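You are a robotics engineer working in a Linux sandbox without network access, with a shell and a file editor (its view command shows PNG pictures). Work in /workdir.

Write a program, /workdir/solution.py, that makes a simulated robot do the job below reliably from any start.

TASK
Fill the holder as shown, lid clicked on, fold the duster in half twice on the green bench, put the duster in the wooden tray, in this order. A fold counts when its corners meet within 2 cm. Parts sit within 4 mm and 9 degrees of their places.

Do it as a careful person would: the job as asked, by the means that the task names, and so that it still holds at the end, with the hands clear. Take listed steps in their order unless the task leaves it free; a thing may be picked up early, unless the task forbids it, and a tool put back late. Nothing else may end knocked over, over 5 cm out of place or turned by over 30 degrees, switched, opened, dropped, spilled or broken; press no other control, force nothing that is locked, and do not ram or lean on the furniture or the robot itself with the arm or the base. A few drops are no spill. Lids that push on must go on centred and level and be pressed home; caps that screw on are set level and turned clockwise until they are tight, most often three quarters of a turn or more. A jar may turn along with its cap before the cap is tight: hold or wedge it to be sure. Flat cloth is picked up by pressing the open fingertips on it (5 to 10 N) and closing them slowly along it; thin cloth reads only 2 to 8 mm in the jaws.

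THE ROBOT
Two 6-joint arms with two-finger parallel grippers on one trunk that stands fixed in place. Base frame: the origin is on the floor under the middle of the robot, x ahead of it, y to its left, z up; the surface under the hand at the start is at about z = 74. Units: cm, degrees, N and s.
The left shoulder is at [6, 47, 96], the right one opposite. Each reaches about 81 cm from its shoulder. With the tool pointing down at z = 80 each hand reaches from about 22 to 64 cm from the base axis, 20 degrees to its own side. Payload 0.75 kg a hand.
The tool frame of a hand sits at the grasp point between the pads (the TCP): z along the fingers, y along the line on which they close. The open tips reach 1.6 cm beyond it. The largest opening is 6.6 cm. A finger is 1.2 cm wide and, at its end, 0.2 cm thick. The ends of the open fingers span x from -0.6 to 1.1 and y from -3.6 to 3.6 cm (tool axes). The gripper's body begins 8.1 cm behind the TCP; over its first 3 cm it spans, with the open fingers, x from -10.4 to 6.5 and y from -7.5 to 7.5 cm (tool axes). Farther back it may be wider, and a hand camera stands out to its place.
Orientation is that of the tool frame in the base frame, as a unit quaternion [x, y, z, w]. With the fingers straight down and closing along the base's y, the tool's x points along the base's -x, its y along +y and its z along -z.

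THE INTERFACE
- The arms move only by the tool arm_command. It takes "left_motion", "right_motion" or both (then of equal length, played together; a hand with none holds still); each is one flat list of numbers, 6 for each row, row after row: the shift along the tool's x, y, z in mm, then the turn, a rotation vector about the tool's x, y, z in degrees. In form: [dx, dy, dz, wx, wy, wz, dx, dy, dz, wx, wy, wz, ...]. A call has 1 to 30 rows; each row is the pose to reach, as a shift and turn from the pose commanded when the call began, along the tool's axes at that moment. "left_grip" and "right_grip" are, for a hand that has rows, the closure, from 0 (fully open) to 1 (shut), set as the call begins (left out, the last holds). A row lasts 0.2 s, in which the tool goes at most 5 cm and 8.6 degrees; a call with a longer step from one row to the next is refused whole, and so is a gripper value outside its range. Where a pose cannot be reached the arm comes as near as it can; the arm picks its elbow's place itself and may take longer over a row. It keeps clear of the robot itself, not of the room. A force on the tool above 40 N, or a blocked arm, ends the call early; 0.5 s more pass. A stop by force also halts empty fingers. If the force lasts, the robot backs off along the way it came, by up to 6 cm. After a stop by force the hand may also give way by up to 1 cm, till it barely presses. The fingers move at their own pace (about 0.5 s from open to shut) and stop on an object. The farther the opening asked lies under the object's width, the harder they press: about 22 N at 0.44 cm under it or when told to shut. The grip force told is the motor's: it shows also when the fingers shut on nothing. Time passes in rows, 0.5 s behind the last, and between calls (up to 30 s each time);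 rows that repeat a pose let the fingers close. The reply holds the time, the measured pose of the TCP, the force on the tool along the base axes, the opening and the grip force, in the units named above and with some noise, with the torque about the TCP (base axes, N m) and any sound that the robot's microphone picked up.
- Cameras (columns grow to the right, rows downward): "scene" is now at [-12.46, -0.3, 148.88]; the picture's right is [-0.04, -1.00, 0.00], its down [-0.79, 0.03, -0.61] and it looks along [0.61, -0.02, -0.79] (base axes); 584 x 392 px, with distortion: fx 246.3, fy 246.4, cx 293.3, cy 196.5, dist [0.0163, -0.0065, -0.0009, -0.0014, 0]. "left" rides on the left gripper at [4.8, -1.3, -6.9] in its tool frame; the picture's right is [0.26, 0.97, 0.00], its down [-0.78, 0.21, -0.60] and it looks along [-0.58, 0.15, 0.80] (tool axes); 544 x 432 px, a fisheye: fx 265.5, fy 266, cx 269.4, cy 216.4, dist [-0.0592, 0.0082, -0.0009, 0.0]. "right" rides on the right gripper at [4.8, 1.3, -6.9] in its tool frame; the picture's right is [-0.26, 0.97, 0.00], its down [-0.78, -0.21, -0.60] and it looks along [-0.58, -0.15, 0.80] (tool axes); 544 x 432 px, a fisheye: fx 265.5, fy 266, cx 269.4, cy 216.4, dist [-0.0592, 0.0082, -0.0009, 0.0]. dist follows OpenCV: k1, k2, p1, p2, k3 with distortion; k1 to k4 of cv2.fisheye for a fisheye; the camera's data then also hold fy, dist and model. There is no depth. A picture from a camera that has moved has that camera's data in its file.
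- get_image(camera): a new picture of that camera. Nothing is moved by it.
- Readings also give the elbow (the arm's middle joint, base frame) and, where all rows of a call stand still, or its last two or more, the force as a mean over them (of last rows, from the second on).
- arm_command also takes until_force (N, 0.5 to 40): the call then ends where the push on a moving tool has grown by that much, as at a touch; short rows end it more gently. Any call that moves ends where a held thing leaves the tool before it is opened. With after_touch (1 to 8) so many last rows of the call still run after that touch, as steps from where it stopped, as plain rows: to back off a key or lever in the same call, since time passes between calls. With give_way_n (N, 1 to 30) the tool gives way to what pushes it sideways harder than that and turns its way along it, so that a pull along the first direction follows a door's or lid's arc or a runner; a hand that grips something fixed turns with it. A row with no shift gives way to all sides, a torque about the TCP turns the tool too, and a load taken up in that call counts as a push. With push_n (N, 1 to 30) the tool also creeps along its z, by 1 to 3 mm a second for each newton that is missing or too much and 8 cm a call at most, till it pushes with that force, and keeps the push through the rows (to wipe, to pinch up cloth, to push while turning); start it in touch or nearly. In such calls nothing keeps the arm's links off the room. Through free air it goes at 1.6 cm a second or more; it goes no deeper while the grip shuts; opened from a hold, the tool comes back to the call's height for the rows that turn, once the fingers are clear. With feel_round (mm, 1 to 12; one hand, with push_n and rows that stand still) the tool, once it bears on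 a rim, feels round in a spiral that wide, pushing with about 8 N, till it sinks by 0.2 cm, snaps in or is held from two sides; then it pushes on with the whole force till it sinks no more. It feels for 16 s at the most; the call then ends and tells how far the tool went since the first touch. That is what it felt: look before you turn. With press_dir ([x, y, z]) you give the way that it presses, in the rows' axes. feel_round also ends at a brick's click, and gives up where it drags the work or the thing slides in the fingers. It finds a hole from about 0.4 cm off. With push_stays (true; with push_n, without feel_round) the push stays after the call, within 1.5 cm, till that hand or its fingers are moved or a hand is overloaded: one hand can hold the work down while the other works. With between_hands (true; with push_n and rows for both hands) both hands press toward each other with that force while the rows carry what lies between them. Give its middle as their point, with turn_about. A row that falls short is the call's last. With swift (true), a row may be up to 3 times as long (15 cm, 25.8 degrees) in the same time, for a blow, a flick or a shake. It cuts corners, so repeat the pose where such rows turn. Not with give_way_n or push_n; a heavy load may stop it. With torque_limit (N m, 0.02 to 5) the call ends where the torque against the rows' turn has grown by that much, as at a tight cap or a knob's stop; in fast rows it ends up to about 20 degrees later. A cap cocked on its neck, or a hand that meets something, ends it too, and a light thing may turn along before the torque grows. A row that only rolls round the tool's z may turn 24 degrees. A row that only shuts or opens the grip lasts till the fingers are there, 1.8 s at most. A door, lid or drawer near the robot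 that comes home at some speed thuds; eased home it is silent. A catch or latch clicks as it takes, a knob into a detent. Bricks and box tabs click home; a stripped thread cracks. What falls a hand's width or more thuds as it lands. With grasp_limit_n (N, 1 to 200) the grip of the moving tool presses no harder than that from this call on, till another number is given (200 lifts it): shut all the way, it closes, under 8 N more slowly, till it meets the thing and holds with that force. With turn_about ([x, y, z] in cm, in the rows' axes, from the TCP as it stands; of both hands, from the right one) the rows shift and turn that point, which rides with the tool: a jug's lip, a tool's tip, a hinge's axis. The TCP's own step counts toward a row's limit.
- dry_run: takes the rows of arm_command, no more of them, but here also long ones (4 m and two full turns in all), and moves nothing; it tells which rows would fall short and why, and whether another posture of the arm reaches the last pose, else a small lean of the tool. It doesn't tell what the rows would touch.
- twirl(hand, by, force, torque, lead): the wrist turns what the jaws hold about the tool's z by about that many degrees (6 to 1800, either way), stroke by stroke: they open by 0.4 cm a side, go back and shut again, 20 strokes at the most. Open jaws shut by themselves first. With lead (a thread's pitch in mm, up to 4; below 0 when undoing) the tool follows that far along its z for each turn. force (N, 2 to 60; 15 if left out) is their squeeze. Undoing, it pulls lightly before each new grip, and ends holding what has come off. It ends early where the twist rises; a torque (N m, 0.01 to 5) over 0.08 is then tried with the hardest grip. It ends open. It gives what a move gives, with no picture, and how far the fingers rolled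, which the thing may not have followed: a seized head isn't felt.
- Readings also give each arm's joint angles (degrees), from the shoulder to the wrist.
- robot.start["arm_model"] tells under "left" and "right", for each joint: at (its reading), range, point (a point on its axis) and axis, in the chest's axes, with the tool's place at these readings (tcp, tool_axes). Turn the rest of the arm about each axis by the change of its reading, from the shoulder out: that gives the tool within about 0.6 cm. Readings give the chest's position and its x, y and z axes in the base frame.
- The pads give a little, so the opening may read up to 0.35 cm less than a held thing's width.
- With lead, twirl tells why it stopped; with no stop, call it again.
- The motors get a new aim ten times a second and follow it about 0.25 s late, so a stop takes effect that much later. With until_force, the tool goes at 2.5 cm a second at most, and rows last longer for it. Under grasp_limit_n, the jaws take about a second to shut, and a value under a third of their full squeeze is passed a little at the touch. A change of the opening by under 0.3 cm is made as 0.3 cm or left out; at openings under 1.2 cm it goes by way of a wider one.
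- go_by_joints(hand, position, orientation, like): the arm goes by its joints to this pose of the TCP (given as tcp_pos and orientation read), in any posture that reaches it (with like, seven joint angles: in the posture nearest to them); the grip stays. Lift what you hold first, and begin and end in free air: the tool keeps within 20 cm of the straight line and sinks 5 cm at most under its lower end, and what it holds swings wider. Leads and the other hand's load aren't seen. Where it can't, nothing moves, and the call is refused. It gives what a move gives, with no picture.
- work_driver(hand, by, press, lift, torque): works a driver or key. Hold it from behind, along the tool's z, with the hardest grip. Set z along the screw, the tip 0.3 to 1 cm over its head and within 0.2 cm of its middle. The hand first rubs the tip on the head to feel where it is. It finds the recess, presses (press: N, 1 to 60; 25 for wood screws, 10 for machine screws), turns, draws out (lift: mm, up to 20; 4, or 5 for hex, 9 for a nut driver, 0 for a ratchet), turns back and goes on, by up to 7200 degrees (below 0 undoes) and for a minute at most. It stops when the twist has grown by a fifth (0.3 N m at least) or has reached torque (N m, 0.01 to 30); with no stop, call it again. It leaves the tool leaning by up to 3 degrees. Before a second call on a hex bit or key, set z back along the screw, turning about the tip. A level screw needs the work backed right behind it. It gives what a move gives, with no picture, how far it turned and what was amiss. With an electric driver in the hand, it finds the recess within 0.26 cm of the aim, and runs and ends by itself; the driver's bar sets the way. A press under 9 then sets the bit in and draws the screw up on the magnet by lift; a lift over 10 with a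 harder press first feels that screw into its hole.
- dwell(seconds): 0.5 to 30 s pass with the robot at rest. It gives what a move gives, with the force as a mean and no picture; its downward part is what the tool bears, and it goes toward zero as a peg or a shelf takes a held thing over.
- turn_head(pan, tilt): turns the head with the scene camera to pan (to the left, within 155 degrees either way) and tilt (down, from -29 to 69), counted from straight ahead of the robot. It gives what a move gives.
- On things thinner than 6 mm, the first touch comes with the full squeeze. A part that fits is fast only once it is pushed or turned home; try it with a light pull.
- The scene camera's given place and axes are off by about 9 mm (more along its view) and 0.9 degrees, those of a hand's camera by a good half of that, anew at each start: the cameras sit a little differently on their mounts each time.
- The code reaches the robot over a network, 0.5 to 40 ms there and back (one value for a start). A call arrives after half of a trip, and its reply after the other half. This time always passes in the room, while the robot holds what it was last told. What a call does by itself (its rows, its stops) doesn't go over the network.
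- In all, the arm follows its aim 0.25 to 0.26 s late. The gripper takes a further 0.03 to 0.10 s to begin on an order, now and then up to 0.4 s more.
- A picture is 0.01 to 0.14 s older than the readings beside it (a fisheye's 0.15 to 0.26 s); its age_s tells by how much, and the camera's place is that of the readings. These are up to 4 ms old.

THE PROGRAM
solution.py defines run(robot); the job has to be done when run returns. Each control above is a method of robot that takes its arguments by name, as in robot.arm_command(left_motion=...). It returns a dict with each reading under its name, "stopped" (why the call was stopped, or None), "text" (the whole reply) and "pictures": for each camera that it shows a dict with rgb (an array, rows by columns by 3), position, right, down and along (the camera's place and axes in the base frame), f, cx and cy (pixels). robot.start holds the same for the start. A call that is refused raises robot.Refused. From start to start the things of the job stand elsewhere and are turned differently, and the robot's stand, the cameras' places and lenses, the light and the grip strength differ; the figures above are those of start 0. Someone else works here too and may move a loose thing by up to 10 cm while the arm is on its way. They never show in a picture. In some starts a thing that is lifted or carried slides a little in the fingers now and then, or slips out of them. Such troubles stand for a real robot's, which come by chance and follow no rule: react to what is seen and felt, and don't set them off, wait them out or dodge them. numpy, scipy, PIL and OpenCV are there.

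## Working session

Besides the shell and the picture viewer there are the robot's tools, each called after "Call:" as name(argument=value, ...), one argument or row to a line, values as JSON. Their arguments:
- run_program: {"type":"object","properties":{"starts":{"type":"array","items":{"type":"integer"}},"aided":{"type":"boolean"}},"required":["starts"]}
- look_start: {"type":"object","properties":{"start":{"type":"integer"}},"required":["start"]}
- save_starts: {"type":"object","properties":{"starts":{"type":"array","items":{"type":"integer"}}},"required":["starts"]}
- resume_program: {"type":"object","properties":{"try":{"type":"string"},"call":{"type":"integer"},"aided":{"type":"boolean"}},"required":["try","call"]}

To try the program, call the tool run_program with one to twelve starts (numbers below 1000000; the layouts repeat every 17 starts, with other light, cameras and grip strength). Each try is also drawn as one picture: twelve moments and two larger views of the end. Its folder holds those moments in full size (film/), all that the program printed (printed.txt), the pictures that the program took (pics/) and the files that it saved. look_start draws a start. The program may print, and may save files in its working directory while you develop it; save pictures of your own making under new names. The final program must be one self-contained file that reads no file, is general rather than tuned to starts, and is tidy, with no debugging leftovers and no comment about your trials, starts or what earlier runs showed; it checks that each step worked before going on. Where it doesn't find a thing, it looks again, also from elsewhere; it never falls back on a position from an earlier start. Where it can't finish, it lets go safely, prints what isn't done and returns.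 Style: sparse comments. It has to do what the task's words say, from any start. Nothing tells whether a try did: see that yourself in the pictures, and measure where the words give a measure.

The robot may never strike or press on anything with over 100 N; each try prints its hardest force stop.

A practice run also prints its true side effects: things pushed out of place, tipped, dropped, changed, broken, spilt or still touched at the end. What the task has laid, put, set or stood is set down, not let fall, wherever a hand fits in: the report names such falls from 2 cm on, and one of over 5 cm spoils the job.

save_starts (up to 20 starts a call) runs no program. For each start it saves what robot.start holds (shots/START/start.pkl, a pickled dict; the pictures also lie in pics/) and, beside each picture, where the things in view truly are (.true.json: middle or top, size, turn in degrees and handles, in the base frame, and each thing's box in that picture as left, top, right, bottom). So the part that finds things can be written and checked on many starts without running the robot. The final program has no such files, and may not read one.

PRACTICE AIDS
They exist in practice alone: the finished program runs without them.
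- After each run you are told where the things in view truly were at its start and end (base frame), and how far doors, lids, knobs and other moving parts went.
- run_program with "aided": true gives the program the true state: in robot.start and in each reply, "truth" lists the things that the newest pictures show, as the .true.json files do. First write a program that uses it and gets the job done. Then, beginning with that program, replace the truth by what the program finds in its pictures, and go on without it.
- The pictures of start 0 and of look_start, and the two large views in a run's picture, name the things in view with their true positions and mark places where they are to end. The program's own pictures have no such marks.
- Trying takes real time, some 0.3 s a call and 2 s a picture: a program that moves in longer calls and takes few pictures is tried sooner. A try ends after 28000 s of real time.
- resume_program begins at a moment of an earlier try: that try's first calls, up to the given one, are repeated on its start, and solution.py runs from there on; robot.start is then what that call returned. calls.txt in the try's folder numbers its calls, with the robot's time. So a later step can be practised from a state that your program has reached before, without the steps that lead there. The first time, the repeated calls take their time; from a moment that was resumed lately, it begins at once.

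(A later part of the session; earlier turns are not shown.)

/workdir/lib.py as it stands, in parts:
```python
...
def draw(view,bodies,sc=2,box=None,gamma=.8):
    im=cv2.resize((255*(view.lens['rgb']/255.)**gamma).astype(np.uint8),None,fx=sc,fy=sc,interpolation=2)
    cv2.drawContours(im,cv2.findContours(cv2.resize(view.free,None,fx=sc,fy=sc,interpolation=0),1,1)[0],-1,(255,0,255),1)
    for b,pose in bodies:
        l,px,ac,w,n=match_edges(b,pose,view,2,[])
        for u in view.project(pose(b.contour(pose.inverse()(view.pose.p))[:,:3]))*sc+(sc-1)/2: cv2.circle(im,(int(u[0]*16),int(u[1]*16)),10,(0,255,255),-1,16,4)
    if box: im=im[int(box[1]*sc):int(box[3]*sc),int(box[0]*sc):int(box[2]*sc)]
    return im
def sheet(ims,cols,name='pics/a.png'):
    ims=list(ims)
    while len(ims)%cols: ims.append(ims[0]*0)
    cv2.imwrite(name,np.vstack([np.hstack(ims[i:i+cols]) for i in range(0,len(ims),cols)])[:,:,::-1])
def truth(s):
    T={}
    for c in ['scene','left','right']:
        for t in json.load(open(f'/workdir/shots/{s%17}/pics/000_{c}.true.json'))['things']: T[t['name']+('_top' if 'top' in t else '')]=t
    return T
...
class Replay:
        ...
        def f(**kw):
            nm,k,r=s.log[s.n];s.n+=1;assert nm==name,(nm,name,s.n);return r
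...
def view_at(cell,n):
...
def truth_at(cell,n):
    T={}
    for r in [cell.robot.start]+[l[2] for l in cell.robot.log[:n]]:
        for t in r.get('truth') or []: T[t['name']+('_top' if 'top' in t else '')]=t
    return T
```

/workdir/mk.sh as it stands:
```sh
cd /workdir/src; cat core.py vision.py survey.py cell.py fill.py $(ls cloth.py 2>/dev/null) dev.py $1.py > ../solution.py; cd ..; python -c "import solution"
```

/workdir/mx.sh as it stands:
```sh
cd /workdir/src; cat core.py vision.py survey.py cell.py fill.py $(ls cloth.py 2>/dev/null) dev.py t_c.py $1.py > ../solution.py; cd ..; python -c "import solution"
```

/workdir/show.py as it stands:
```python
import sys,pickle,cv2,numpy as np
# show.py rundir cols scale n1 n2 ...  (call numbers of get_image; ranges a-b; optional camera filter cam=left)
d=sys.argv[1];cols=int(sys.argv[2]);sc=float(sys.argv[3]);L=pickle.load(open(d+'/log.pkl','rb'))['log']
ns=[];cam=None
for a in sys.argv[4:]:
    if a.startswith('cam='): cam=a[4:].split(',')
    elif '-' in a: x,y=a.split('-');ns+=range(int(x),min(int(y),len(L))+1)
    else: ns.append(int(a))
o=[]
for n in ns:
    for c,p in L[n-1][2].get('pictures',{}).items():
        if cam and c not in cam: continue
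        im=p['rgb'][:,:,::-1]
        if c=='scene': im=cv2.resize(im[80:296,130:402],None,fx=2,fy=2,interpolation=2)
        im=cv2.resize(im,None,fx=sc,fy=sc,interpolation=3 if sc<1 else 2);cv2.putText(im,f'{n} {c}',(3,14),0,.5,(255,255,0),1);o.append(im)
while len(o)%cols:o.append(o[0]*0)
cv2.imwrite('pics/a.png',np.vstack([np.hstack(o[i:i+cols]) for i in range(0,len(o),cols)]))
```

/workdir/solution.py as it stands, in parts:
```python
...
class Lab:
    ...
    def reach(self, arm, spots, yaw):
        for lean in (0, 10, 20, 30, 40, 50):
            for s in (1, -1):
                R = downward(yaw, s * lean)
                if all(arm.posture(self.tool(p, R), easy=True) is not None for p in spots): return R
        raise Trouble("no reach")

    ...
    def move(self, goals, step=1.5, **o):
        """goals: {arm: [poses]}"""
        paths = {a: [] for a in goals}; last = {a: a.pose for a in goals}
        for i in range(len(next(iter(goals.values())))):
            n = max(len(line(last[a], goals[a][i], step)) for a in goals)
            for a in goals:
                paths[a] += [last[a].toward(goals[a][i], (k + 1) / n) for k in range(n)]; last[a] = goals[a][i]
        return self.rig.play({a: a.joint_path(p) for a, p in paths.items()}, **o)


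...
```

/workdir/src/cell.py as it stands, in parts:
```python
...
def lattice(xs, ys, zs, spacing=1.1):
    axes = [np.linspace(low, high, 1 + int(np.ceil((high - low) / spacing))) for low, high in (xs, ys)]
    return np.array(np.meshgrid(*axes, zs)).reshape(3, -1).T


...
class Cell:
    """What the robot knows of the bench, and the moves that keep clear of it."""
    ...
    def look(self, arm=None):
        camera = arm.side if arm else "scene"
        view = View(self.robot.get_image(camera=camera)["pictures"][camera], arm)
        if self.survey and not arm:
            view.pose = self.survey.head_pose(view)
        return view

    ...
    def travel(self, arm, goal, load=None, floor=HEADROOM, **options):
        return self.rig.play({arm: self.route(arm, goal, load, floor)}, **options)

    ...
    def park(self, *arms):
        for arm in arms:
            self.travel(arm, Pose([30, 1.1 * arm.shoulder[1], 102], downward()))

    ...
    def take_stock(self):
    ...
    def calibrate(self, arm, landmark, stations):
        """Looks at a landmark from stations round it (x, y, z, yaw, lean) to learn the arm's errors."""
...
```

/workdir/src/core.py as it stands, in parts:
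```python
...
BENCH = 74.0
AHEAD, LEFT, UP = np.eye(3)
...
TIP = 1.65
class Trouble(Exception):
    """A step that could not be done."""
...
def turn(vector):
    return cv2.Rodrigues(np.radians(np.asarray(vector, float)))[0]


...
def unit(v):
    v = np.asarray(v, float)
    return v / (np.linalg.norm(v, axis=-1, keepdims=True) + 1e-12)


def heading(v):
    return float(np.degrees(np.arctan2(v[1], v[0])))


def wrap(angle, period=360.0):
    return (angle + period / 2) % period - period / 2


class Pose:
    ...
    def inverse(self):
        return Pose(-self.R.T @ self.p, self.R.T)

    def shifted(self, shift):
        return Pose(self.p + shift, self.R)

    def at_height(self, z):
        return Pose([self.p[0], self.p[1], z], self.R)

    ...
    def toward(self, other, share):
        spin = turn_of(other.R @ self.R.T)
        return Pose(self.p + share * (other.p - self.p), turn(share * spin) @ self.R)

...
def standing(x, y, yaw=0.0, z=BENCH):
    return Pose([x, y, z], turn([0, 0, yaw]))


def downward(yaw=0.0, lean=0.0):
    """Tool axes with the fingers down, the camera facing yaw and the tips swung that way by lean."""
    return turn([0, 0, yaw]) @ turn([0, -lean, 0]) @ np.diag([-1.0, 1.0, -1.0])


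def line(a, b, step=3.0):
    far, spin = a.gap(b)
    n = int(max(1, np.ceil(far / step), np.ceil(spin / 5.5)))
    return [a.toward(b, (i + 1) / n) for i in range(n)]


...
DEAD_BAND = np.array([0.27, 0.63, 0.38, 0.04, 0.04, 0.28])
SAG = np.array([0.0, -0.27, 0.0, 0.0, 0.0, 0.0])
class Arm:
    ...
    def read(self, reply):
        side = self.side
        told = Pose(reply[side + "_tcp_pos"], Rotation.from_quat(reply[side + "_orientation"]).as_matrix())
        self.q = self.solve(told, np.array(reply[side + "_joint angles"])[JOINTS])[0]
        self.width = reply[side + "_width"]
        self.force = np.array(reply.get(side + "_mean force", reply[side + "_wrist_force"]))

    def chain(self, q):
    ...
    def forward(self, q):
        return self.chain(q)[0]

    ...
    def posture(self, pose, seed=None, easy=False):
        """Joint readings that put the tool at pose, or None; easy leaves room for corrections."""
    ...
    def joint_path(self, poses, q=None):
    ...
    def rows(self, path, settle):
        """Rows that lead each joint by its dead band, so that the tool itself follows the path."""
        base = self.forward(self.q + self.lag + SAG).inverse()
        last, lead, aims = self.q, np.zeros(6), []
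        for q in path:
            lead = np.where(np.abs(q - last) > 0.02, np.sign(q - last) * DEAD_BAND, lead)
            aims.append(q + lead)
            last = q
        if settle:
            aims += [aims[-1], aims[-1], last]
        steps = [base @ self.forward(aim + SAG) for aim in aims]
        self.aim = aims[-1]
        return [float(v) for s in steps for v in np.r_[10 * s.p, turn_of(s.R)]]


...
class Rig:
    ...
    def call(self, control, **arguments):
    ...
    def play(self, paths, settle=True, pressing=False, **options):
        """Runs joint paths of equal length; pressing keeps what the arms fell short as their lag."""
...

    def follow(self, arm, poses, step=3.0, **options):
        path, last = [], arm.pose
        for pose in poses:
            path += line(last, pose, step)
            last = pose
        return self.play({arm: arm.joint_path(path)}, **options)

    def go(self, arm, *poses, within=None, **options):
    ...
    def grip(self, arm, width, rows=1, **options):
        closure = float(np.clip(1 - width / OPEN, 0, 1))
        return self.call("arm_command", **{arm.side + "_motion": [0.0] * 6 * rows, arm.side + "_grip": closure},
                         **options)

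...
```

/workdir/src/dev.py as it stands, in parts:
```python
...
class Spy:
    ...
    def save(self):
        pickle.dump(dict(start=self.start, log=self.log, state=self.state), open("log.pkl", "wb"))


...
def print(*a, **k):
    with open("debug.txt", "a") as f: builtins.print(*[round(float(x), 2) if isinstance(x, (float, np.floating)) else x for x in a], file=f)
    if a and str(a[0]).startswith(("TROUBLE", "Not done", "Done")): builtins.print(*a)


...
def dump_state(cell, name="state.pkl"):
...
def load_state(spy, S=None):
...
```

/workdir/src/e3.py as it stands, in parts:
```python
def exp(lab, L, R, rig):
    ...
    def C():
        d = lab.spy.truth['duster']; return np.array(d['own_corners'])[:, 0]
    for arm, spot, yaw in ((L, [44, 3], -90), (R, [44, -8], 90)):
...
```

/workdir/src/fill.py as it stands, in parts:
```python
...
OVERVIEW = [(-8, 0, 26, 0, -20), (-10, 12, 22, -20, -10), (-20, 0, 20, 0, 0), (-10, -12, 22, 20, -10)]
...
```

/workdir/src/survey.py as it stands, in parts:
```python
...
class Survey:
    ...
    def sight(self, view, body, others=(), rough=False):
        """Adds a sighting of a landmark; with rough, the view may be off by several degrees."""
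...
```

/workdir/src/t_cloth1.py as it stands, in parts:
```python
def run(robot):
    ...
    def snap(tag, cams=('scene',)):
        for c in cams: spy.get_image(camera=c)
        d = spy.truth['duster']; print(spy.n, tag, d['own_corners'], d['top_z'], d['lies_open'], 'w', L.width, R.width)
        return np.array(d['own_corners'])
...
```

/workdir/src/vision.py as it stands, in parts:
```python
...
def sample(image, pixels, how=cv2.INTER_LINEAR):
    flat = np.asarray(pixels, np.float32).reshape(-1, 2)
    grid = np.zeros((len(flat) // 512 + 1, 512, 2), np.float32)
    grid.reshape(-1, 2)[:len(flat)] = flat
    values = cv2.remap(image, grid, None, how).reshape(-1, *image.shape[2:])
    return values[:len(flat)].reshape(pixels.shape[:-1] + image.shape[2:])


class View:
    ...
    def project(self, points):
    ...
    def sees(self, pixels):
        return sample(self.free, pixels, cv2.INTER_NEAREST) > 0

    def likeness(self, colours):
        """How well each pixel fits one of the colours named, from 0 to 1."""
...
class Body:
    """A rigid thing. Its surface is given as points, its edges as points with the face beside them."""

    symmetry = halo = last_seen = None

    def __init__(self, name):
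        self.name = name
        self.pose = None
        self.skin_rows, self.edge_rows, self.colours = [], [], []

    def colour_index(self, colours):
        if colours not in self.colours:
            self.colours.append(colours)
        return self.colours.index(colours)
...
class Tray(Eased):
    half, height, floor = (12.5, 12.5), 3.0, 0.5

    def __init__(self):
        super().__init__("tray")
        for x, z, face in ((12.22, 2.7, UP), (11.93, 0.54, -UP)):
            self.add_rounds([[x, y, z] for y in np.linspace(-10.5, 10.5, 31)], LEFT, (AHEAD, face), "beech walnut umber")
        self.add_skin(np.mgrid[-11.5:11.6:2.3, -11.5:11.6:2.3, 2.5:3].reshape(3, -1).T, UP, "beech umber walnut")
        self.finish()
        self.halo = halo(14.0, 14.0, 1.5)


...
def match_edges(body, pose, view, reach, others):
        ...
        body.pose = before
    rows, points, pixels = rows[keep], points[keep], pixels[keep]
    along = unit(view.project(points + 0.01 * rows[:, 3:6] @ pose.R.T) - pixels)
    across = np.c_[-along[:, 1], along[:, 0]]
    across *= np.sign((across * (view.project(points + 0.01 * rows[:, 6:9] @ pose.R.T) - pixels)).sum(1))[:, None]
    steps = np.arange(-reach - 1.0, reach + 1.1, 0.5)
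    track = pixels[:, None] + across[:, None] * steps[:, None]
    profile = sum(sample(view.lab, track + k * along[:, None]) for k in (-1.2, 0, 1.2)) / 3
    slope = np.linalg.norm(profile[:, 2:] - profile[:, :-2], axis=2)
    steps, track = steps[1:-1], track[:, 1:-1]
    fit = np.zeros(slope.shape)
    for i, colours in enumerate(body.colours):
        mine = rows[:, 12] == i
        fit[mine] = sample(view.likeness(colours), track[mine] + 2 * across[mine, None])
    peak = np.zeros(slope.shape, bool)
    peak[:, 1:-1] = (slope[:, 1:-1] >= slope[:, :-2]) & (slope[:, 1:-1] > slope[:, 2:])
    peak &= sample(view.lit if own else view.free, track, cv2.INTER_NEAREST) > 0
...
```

```bash
cd /workdir; cat > src/cloth.py <<'E'


# ---------------------------------------------------------------- the duster

GRID = lattice((15, 90), (-75, 45), [0.0], 0.25)
MAP_SHAPE = (len(np.unique(GRID[:, 1])), len(np.unique(GRID[:, 0])))
FINGERTIP = np.array([0.3, 0.0, TIP])
STIFFNESS = 700.0


class Outline:
    """The duster's border as one view shows it, taken as lying at the height z."""

    def __init__(self, view, z=BENCH + 0.15):
        pixels = view.project(GRID + z * UP)
        seen = view.sees(pixels).reshape(MAP_SHAPE)
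        tones = sample(view.tones, pixels).reshape(*MAP_SHAPE, 3)
        sure = seen & (sample(view.likeness("yellow"), pixels).reshape(MAP_SHAPE) > 0.5) & (tones[..., 1] > 0.45)
        if sure.sum() < 800:
            raise Trouble("the duster is not to be seen")
        own = np.median(tones[sure], 0)
        mask = seen & (tones[..., 1] > 0.45 * own[1]) & (tones[..., 0] < own[0] + 0.12)
        mask = cv2.morphologyEx(mask.astype(np.uint8), cv2.MORPH_OPEN, np.ones((3, 3), np.uint8))
        contour = max(cv2.findContours(mask, cv2.RETR_EXTERNAL, cv2.CHAIN_APPROX_NONE)[0], key=cv2.contourArea)[:, 0]
        self.points = GRID.reshape(*MAP_SHAPE, 3)[contour[:, 1], contour[:, 0]] + BENCH * UP
        flat = self.points[:, :2].astype(np.float32)
        self.area = cv2.contourArea(flat)
        centre, _, angle = cv2.minAreaRect(flat)
        frame = standing(*centre, wrap(angle, 90))
        local = frame.inverse()(self.points)
        # Near left, near right, far right, far left.
        self.corners = self.points[[np.argmax(local @ (x, y, 0)) for x, y in ((-1, 1), (-1, -1), (1, -1), (1, 1))]]

    def crossing(self, origin, way):
        """Where a ray from a point inside leaves the border."""
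        rays = self.points - origin
        near = np.abs(np.cross(rays, way)[:, 2]) < 0.7
        return origin + way * np.median((rays @ way)[near & (rays @ way > 0)])


def fingertips(spot, R):
    return Pose(spot - R @ FINGERTIP, R)
E
cat > src/t_c.py <<'E'


class Lab:
    def __init__(self, robot):
        self.spy = Spy(robot); self.cell = load_state(self.spy); self.rig = self.cell.rig; self.L, self.R = self.rig.arms

    def snap(self, tag, cams=('scene',)):
        for c in cams: self.spy.get_image(camera=c)
        d = self.spy.truth['duster']; C = np.array(d['own_corners'])
        print(self.spy.n, tag, str(C.tolist()).replace(', 74.1]', ']'), d['top_z'], d['lies_open'], 'w', self.L.width, self.R.width)
        return C

    def outline(self):
        o = Outline(self.cell.look()); print(self.spy.n, 'outline', o.corners[:, :2].round(1).tolist(), o.area); self.snap('true', ())
        return o

    def reach(self, arm, spots, yaw):
        for lean in (0, 10, 20, 30, 40, 50):
            for s in (1, -1):
                R = downward(yaw, s * lean)
                if all(arm.posture(fingertips(p, R), easy=True) is not None for p in spots): return R
        raise Trouble("no reach")

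    def bear(self, arm, spot, R, force):
        rig = self.rig
        g = fingertips(np.array([spot[0], spot[1], BENCH]), R)
        rig.go(arm, g.shifted(0.9 * UP), within=0.2)
        goal, trim, extra = g.shifted(0.2 * UP), np.zeros(6), 1.0
        for i in range(6):
            q = arm.posture(goal, arm.q)
            pose, axes, pts = arm.chain(q)
            lever = np.cross(axes, pose.p - pts) @ -UP
            load = lever * force / STIFFNESS + DEAD_BAND * np.clip(lever / 8, -1, 1)
            rig.aim(arm, q + load * extra + trim, 3)
            error = (q - arm.q)
            tilt = np.degrees(np.arcsin(arm.pose.R[2, 1] - R[2, 1]))
            print('   bear', arm.pose.p - g.p, 'tilt', tilt, 'F', arm.force, 'trim', trim)
            if arm.force[2] > 0.6 * force and arm.force[2] < 1.6 * force and abs(tilt) < 0.17: break
            goal = goal.at_height(arm.pose.p[2])
            if arm.force[2] < 0.6 * force: extra += 0.25
            if arm.force[2] > 1.6 * force: extra -= 0.2
            if abs(tilt) >= 0.17:
                gain = np.cross(axes, R[:, 1])[:, 2] * (0, 0, 0, 1, 1, 0)
                trim -= 0.8 * tilt * gain / (gain @ gain)
        return g

    def pinch(self, arm, spot, R, opening=3.0, force=8, tag=''):
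        rig = self.rig
        g = fingertips(np.array([spot[0], spot[1], BENCH]), R)
        rig.grip(arm, opening)
        self.cell.travel(arm, g.shifted(3 * UP), floor=0 if arm.pose.p[2] < 82 else 84)
        self.bear(arm, spot, R, force)
        rig.grip(arm, 0, grasp_limit_n=30)
        print(' shut', arm.pose.p - g.p, arm.force, arm.width, 'tilt', np.degrees(np.arcsin(arm.pose.R[2, 1]))); self.snap('pinched' + tag, (arm.side,))
        return arm.width > 0.1

    def move(self, goals, step=1.5, **o):
        """goals: {arm: [poses]}"""
        paths = {a: [] for a in goals}; last = {a: a.pose for a in goals}
        for i in range(len(next(iter(goals.values())))):
            n = max(len(line(last[a], goals[a][i], step)) for a in goals)
            for a in goals:
                paths[a] += [last[a].toward(goals[a][i], (k + 1) / n) for k in range(n)]; last[a] = goals[a][i]
        return self.rig.play({a: a.joint_path(p) for a, p in paths.items()}, **o)


def run(robot):
    lab = Lab(robot)
    try:
        exp(lab, lab.L, lab.R, lab.rig)
    except Trouble as e:
        print("TROUBLE", e)
    finally:
        lab.spy.save()
E
python - <<'E'
s=open('/workdir/src/core.py').read()
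s=s.replace('''        steps = [base @ self.forward(aim + SAG) for aim in aims]
        self.aim = aims[-1]
''','''        return self.aiming(aims)

    def aiming(self, aims):
        base = self.forward(self.q + self.lag + SAG).inverse()
        steps = [base @ self.forward(aim + SAG) for aim in aims]
        self.aim = aims[-1]
''').replace('''        base = self.forward(self.q + self.lag + SAG).inverse()
        last, lead''','''        last, lead''')
s=s.replace('''    def follow(self, arm, poses''','''    def aim(self, arm, q, rows):
        """Gives the motors these angles as they are, to press with."""
        reply = self.call("arm_command", **{arm.side + "_motion": arm.aiming([q] * rows)})
        arm.lag = np.zeros(6) if reply["stopped"] else q - arm.q
        return reply

    def follow(self, arm, poses''')
open('/workdir/src/core.py','w').write(s)
E
cat > src/e1.py <<'E'


def exp(lab, L, R, rig):
    o = lab.outline(); C = o.corners
    ml, mr = (C[0] + C[3]) / 2, (C[1] + C[2]) / 2
    u = unit(ml - mr); yaw = heading(u); mid = (ml + mr) / 2
    pl, pr = o.crossing(mid, u) - 2.2 * u, o.crossing(mid, -u) + 2.2 * u
    half = np.linalg.norm(pl - pr) / 2
    ends = lambda x, z, s: np.array([x, s * half, BENCH + z])
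    RL = lab.reach(L, [pl, pl + 18 * UP, ends(52, 17, 1), ends(32, 0, 1)], yaw - 180); RR = lab.reach(R, [pr, pr + 18 * UP, ends(52, 17, -1), ends(32, 0, -1)], yaw)
    print(RL[:, 2], RR[:, 2], pl, pr)
    for arm, p, Rm in ((L, pl, RL), (R, pr, RR)):
        if not lab.pinch(arm, p, Rm): return
    lab.snap('both')
    lab.move({a: [a.pose.shifted(8 * UP)] for a in (L, R)}); lab.snap('up8', ('scene',))
    lab.move({a: [a.pose.shifted(10 * UP)] for a in (L, R)}); lab.snap('up18', ('scene', 'left'))
    back = turn([0, 0, 90 - yaw])
    def to(*pts): lab.move({L: [fingertips(ends(x, z, 1), back @ RL) for x, z in pts], R: [fingertips(ends(x, z, -1), back @ RR) for x, z in pts]})
    to((52, 17)); lab.snap('over')
    to((50, 15), (42, 9)); lab.snap('half', ('scene', 'left'))
    to((31, 1.0)); lab.snap('laid', ('scene', 'left'))
    rig.call('arm_command', left_motion=[0.] * 6, right_motion=[0.] * 6, left_grip=0.5, right_grip=0.5); lab.snap('open', ('left',))
    lab.move({a: [a.pose.shifted(8 * UP)] for a in (L, R)}); lab.snap('clear', ('left',))
    lab.cell.park(L, R); lab.outline()
    dump_state(lab.cell)
E
sh mx.sh e1
```

```text
(no output)
```

Call:
resume_program(
  try="runs/018_start14",
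  call=249,
  aided=true,
)

```text
start 14: the program ran to its end; ended at 487 s after 43 calls; force stops 0; side effects: none; picture: runs/023_start14/film.png
truly, at the start (base frame, cm): polish tin middle [42.9, 17.9, 76.1], turned -173.0 degrees; lemon oil bottle middle [39.8, 43.7, 78.7], turned 147.0 degrees; round wax brush middle [44.9, 34.7, 79.6], turned -68.0 degrees; pale filler stick middle [45.1, 24.0, 77.1], turned -115.0 degrees; dark filler stick middle [28.2, 32.2, 77.1], turned -125.0 degrees; red lid middle [37.4, 34.0, 74.6], turned -174.0 degrees; duster middle [47.0, -3.1, 74.0], its own corners [[29.7, 14.9, 74.1], [29.4, -19.5, 74.1], [63.5, -20.3, 74.1], [63.8, 14.0, 74.1]], 100% lying open; green bench top [65.0, -3.0, 74.0], turned -90.0 degrees; wooden tray top [44.2, -36.3, 74.5], turned -78.0 degrees
truly, at the end (base frame, cm): polish tin middle [55.1, 38.6, 77.1], turned -123.0 degrees; lemon oil bottle middle [55.1, 31.8, 79.7], turned -164.0 degrees; round wax brush middle [55.0, 26.5, 80.6], turned -23.0 degrees; pale filler stick middle [53.0, 21.6, 78.1], turned -91.0 degrees; dark filler stick middle [57.2, 21.6, 78.1], turned -91.0 degrees; red lid middle [55.1, 38.6, 78.8], turned -138.0 degrees; duster middle [47.2, -3.0, 74.0], its own corners [[30.7, 15.1, 74.1], [29.8, -19.3, 74.1], [63.4, -20.4, 74.1], [63.5, 14.0, 74.1]], 100% lying open; green bench top [65.0, -3.0, 74.0], turned -90.0 degrees; wooden tray top [44.2, -36.3, 74.5], turned -78.0 degrees; wooden tray middle [44.2, -36.3, 75.5], turned -78.0 degrees
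state state.pkl 43
```

```bash
cd /workdir; cat runs/023_start14/debug.txt | cut -c1-200; python show.py runs/023_start14 5 0.55 1-125
```

```text
1 outline [[29.8, 13.8], [28.5, -20.0], [62.5, -21.5], [63.2, 12.0]] 1157.59
1 true [[29.7, 14.9], [29.4, -19.5], [63.5, -20.3], [63.8, 14.0]] 74.2 1.0 w 2.2 6.59
[ 0.  0. -1.] [ 0.  0. -1.] [46.43 10.54 74.  ] [ 45.54 -19.55  74.  ]
   bear [-0.08  0.17  0.15] tilt -0.28 F [-0.53  1.26  9.75] trim [0. 0. 0. 0. 0. 0.]
   bear [-0.08  0.18  0.15] tilt -0.28 F [-2.81  2.61 10.62] trim [ 0.    0.    0.   -0.15 -0.19  0.  ]
   bear [-0.07  0.17  0.15] tilt -0.36 F [-3.31  2.68 10.18] trim [ 0.    0.    0.   -0.29 -0.37  0.  ]
   bear [-0.02  0.15  0.15] tilt -0.04 F [-2.29  1.01 10.6 ] trim [ 0.    0.    0.   -0.48 -0.62  0.  ]
 shut [0.01 0.05 0.15] [-2.43  1.93 10.33] 0.32 tilt 0.12
12 pinched [[30.8, 15.4], [29.4, -19.0], [63.5, -20.3], [63.4, 14.1]] 74.2 1.0 w 0.32 6.59
   bear [-0.19 -0.05  0.3 ] tilt 0.4 F [-1.86 -2.02  8.87] trim [0. 0. 0. 0. 0. 0.]
   bear [-0.12 -0.07  0.26] tilt 0.17 F [-2.01 -0.27  9.23] trim [ 0.    0.    0.   -0.17 -0.29  0.  ]
   bear [-0.12 -0.06  0.26] tilt 0.09 F [-2.78 -1.14 10.91] trim [ 0.    0.    0.   -0.24 -0.42  0.  ]
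 shut [-0.07 -0.01  0.3 ] [-2.55 -0.99 11.31] 0.36 tilt -0.07
21 pinched [[30.7, 15.1], [30.1, -19.3], [63.3, -20.4], [63.5, 14.0]] 74.3 1.0 w 0.32 0.36
22 both [[30.7, 15.1], [30.1, -19.3], [63.3, -20.4], [63.5, 14.0]] 74.3 1.0 w 0.32 0.36
   #23 'stopped in row 4 (right hand): the held thing left the tool 
24 up8 [[30.7, 15.1], [29.8, -19.3], [63.4, -20.4], [63.5, 14.0]] 74.2 1.0 w 0.0 0.0
27 up18 [[30.7, 15.1], [29.8, -19.3], [63.4, -20.4], [63.5, 14.0]] 74.2 1.0 w 0.0 0.0
29 over [[30.7, 15.1], [29.8, -19.3], [63.4, -20.4], [63.5, 14.0]] 74.2 1.0 w 0.0 0.0
32 half [[30.7, 15.1], [29.8, -19.3], [63.4, -20.4], [63.5, 14.0]] 74.2 1.0 w 0.0 0.0
35 laid [[30.7, 15.1], [29.8, -19.3], [63.4, -20.4], [63.5, 14.0]] 74.2 1.0 w 0.0 0.0
37 open [[30.7, 15.1], [29.8, -19.3], [63.4, -20.4], [63.5, 14.0]] 74.2 1.0 w 3.31 3.31
39 clear [[30.7, 15.1], [29.8, -19.3], [63.4, -20.4], [63.5, 14.0]] 74.2 1.0 w 3.31 3.31
42 outline [[30.5, 13.8], [29.0, -19.8], [62.2, -21.5], [63.2, 11.8]] 1128.59
42 true [[30.7, 15.1], [29.8, -19.3], [63.4, -20.4], [63.5, 14.0]] 74.2 1.0 w 3.31 3.31
```

View /workdir/pics/a.png

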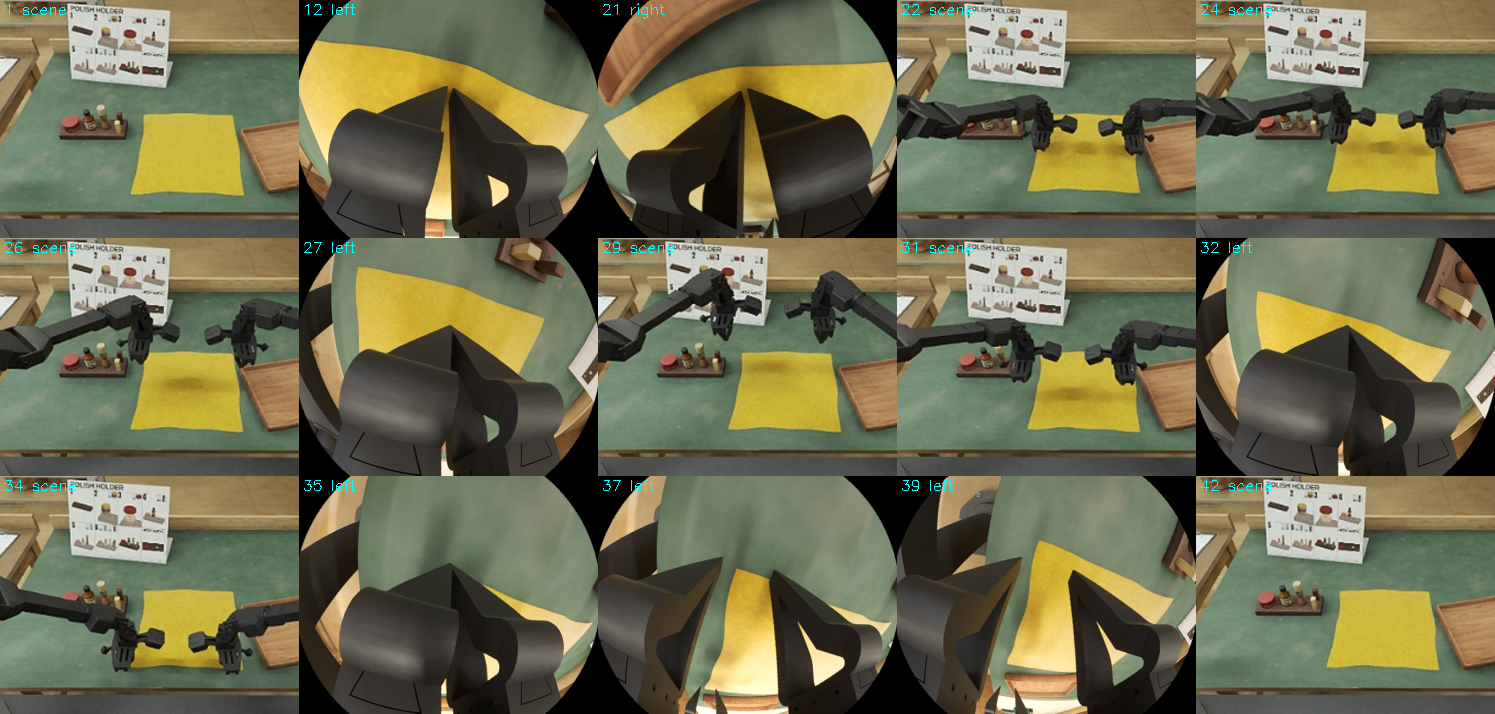

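```bash
cd /workdir; cat > t24.py <<'E'
from lib import *
ims=[]
for d in sys.argv[1:]:
    r=Replay(d); cell=Cell(r)
    try:
        cell.take_stock()
    except Trouble as e: print(e)
    T=truth_at(cell,20); t=T.get('wooden tray') or T.get('wooden tray_top'); print(t)
    v=cell.survey.sightings[1].view
    s=cell.survey.sightings[1]
    px=v.project(s.seen.p); x,y=px
    ims.append(cv2.resize(draw(v,[(cell.tray,s.seen)],4,(x-68,y-54,x+68,y+54)),(544,432)))
    cell.survey.sightings=[]; 
    for n in (8,10,12,14,16,18):
        if r.log[n-1][0]!='get_image': continue
        v=view_at(cell,n); f=cell.survey.sight(v,cell.tray,rough=True)
        print(n,f and (f.support,f.expected))
        if n in (10,12): ims.append(draw(v,[(cell.tray,f.pose)],1))
sheet(ims,3)
E
python t24.py runs/018_start14 runs/018_start2 runs/018_start22 | cut -c1-200
```

```text
holder 0.55 0.95 [54.51 31.32 73.96]
tray 0.6 0.95 [ 44.8  -36.67  73.13]
leaflet 0.65 1.0 [80.74 26.69 75.62]
{'name': 'wooden tray', 'centre': [44.2, -36.3, 75.5], 'size': [25.0, 25.0, 3.0], 'yaw': -78.0, 'tilt': 0, 'foot_top_z': [74.0, 77.0]}
8 (np.float64(1.0), 104)
10 (np.float64(0.9805825242718447), 103)
holder 0.54 0.93 [60.1  24.23 75.54]
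tray 0.59 0.99 [ 49.23 -51.2   71.07]
leaflet 0.65 0.85 [75.92 24.   77.28]
{'name': 'wooden tray', 'centre': [47.2, -46.2, 75.5], 'size': [25.0, 25.0, 3.0], 'yaw': -80.0, 'tilt': 0, 'foot_top_z': [74.0, 77.0]}
8 (np.float64(0.9223300970873787), 103)
10 (np.float64(1.0), 103)
holder 0.51 0.94 [60.1  16.73 72.96]
tray 0.64 1.0 [ 45.58 -50.77  73.05]
leaflet 0.63 0.99 [83.82 15.39 74.06]
{'name': 'wooden tray', 'centre': [45.8, -51.6, 75.5], 'size': [25.0, 25.0, 3.0], 'yaw': -97.0, 'tilt': 0, 'foot_top_z': [74.0, 77.0]}
8 (np.float64(1.0), 102)
10 (np.float64(0.9903846153846154), 104)
```

View /workdir/pics/a.png

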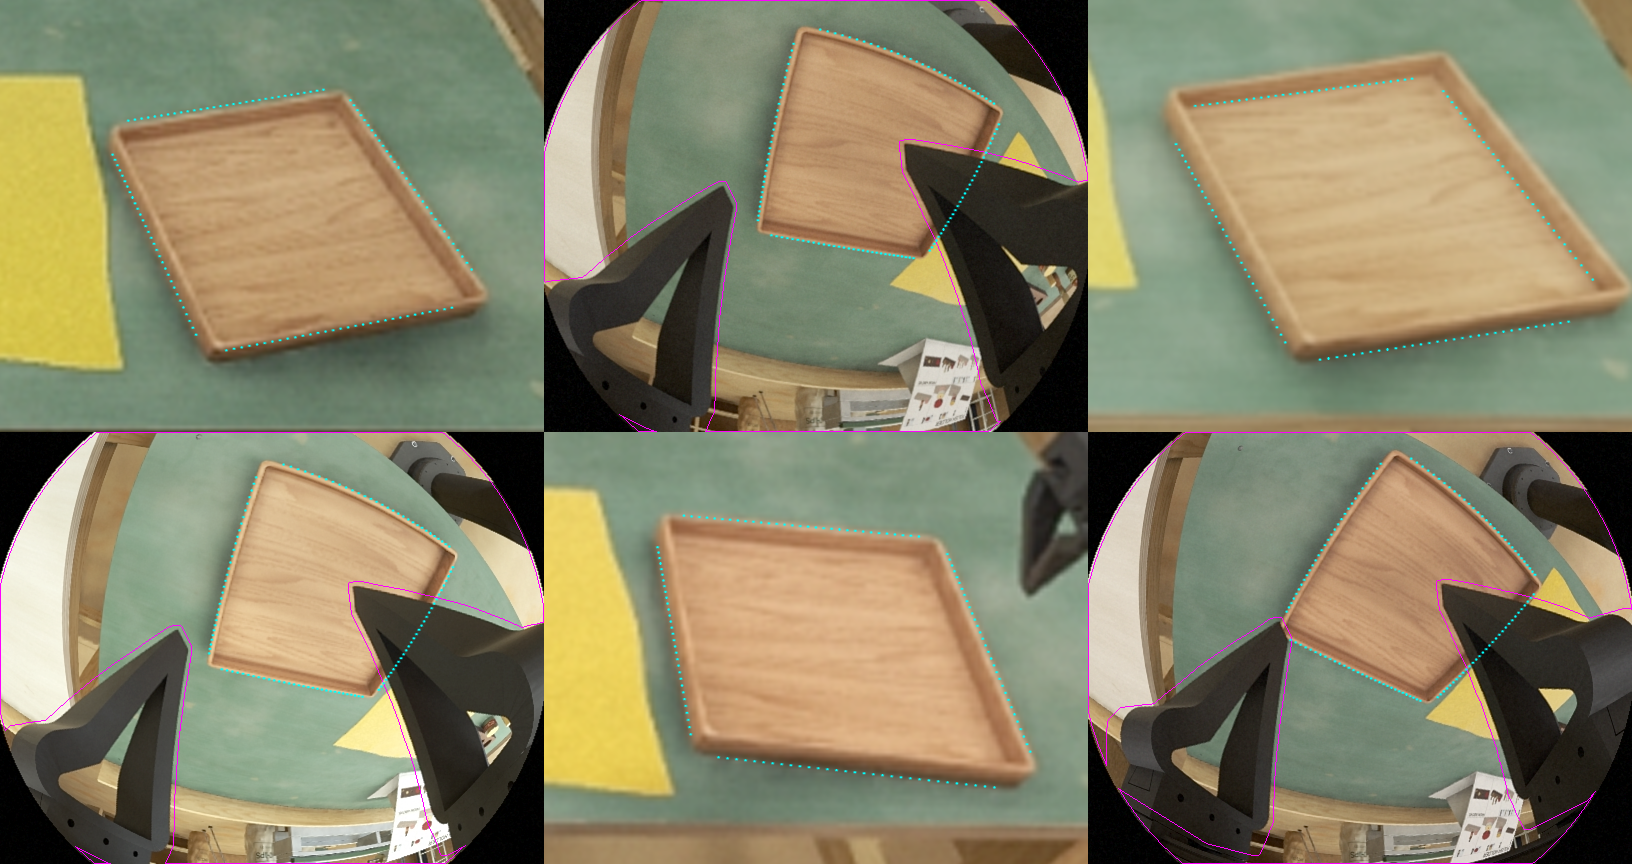

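```bash
cd /workdir; python - <<'E'
s=open('src/vision.py').read()
s=s.replace("    symmetry = halo = last_seen = None\n","    symmetry = halo = last_seen = None\n    channels = (1.0, 1.0, 1.0)\n")
s=s.replace("    half, height, floor = (12.5, 12.5), 3.0, 0.5\n","    half, height, floor = (12.5, 12.5), 3.0, 0.5\n    channels = (0.0, 1.3, 0.0)\n")
s=s.replace("slope = np.linalg.norm(profile[:, 2:] - profile[:, :-2], axis=2)","slope = np.linalg.norm((profile[:, 2:] - profile[:, :-2]) * body.channels, axis=2)")
open('src/vision.py','w').write(s)
E
cat > src/t_cal.py <<'E'


def run(robot):
    spy = Spy(robot)
    try:
        cell = Cell(spy); L, R = cell.rig.arms
        cell.take_stock()
        def cal(*a):
            try: return cell.calibrate(*a)
            except Trouble as e: print(e)
        cal(R, cell.tray, [(-4,0,26,0,-10),(-4,10,22,-40,0),(-4,-10,22,40,0),(0,4,20,-90,0),(-16,0,16,0,15),(-4,18,16,-80,20)])
        cal(R, cell.holder, [(-8, -24, 16, 80, 25), (-16, -20, 18, 50, 25)])
        cell.park(R)
        cal(L, cell.holder, OVERVIEW + [(-2, -4, 17, 80, 0), (-4, 4, 17, -60, 0)])
        cal(L, cell.tray, [(-8, 30, 18, -80, 25)])
        cell.park(L)
        cell.look()
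    except Trouble as e:
        print("TROUBLE", e)
    finally:
        spy.save()
E
sh mk.sh t_cal
```

```text
(no output)
```

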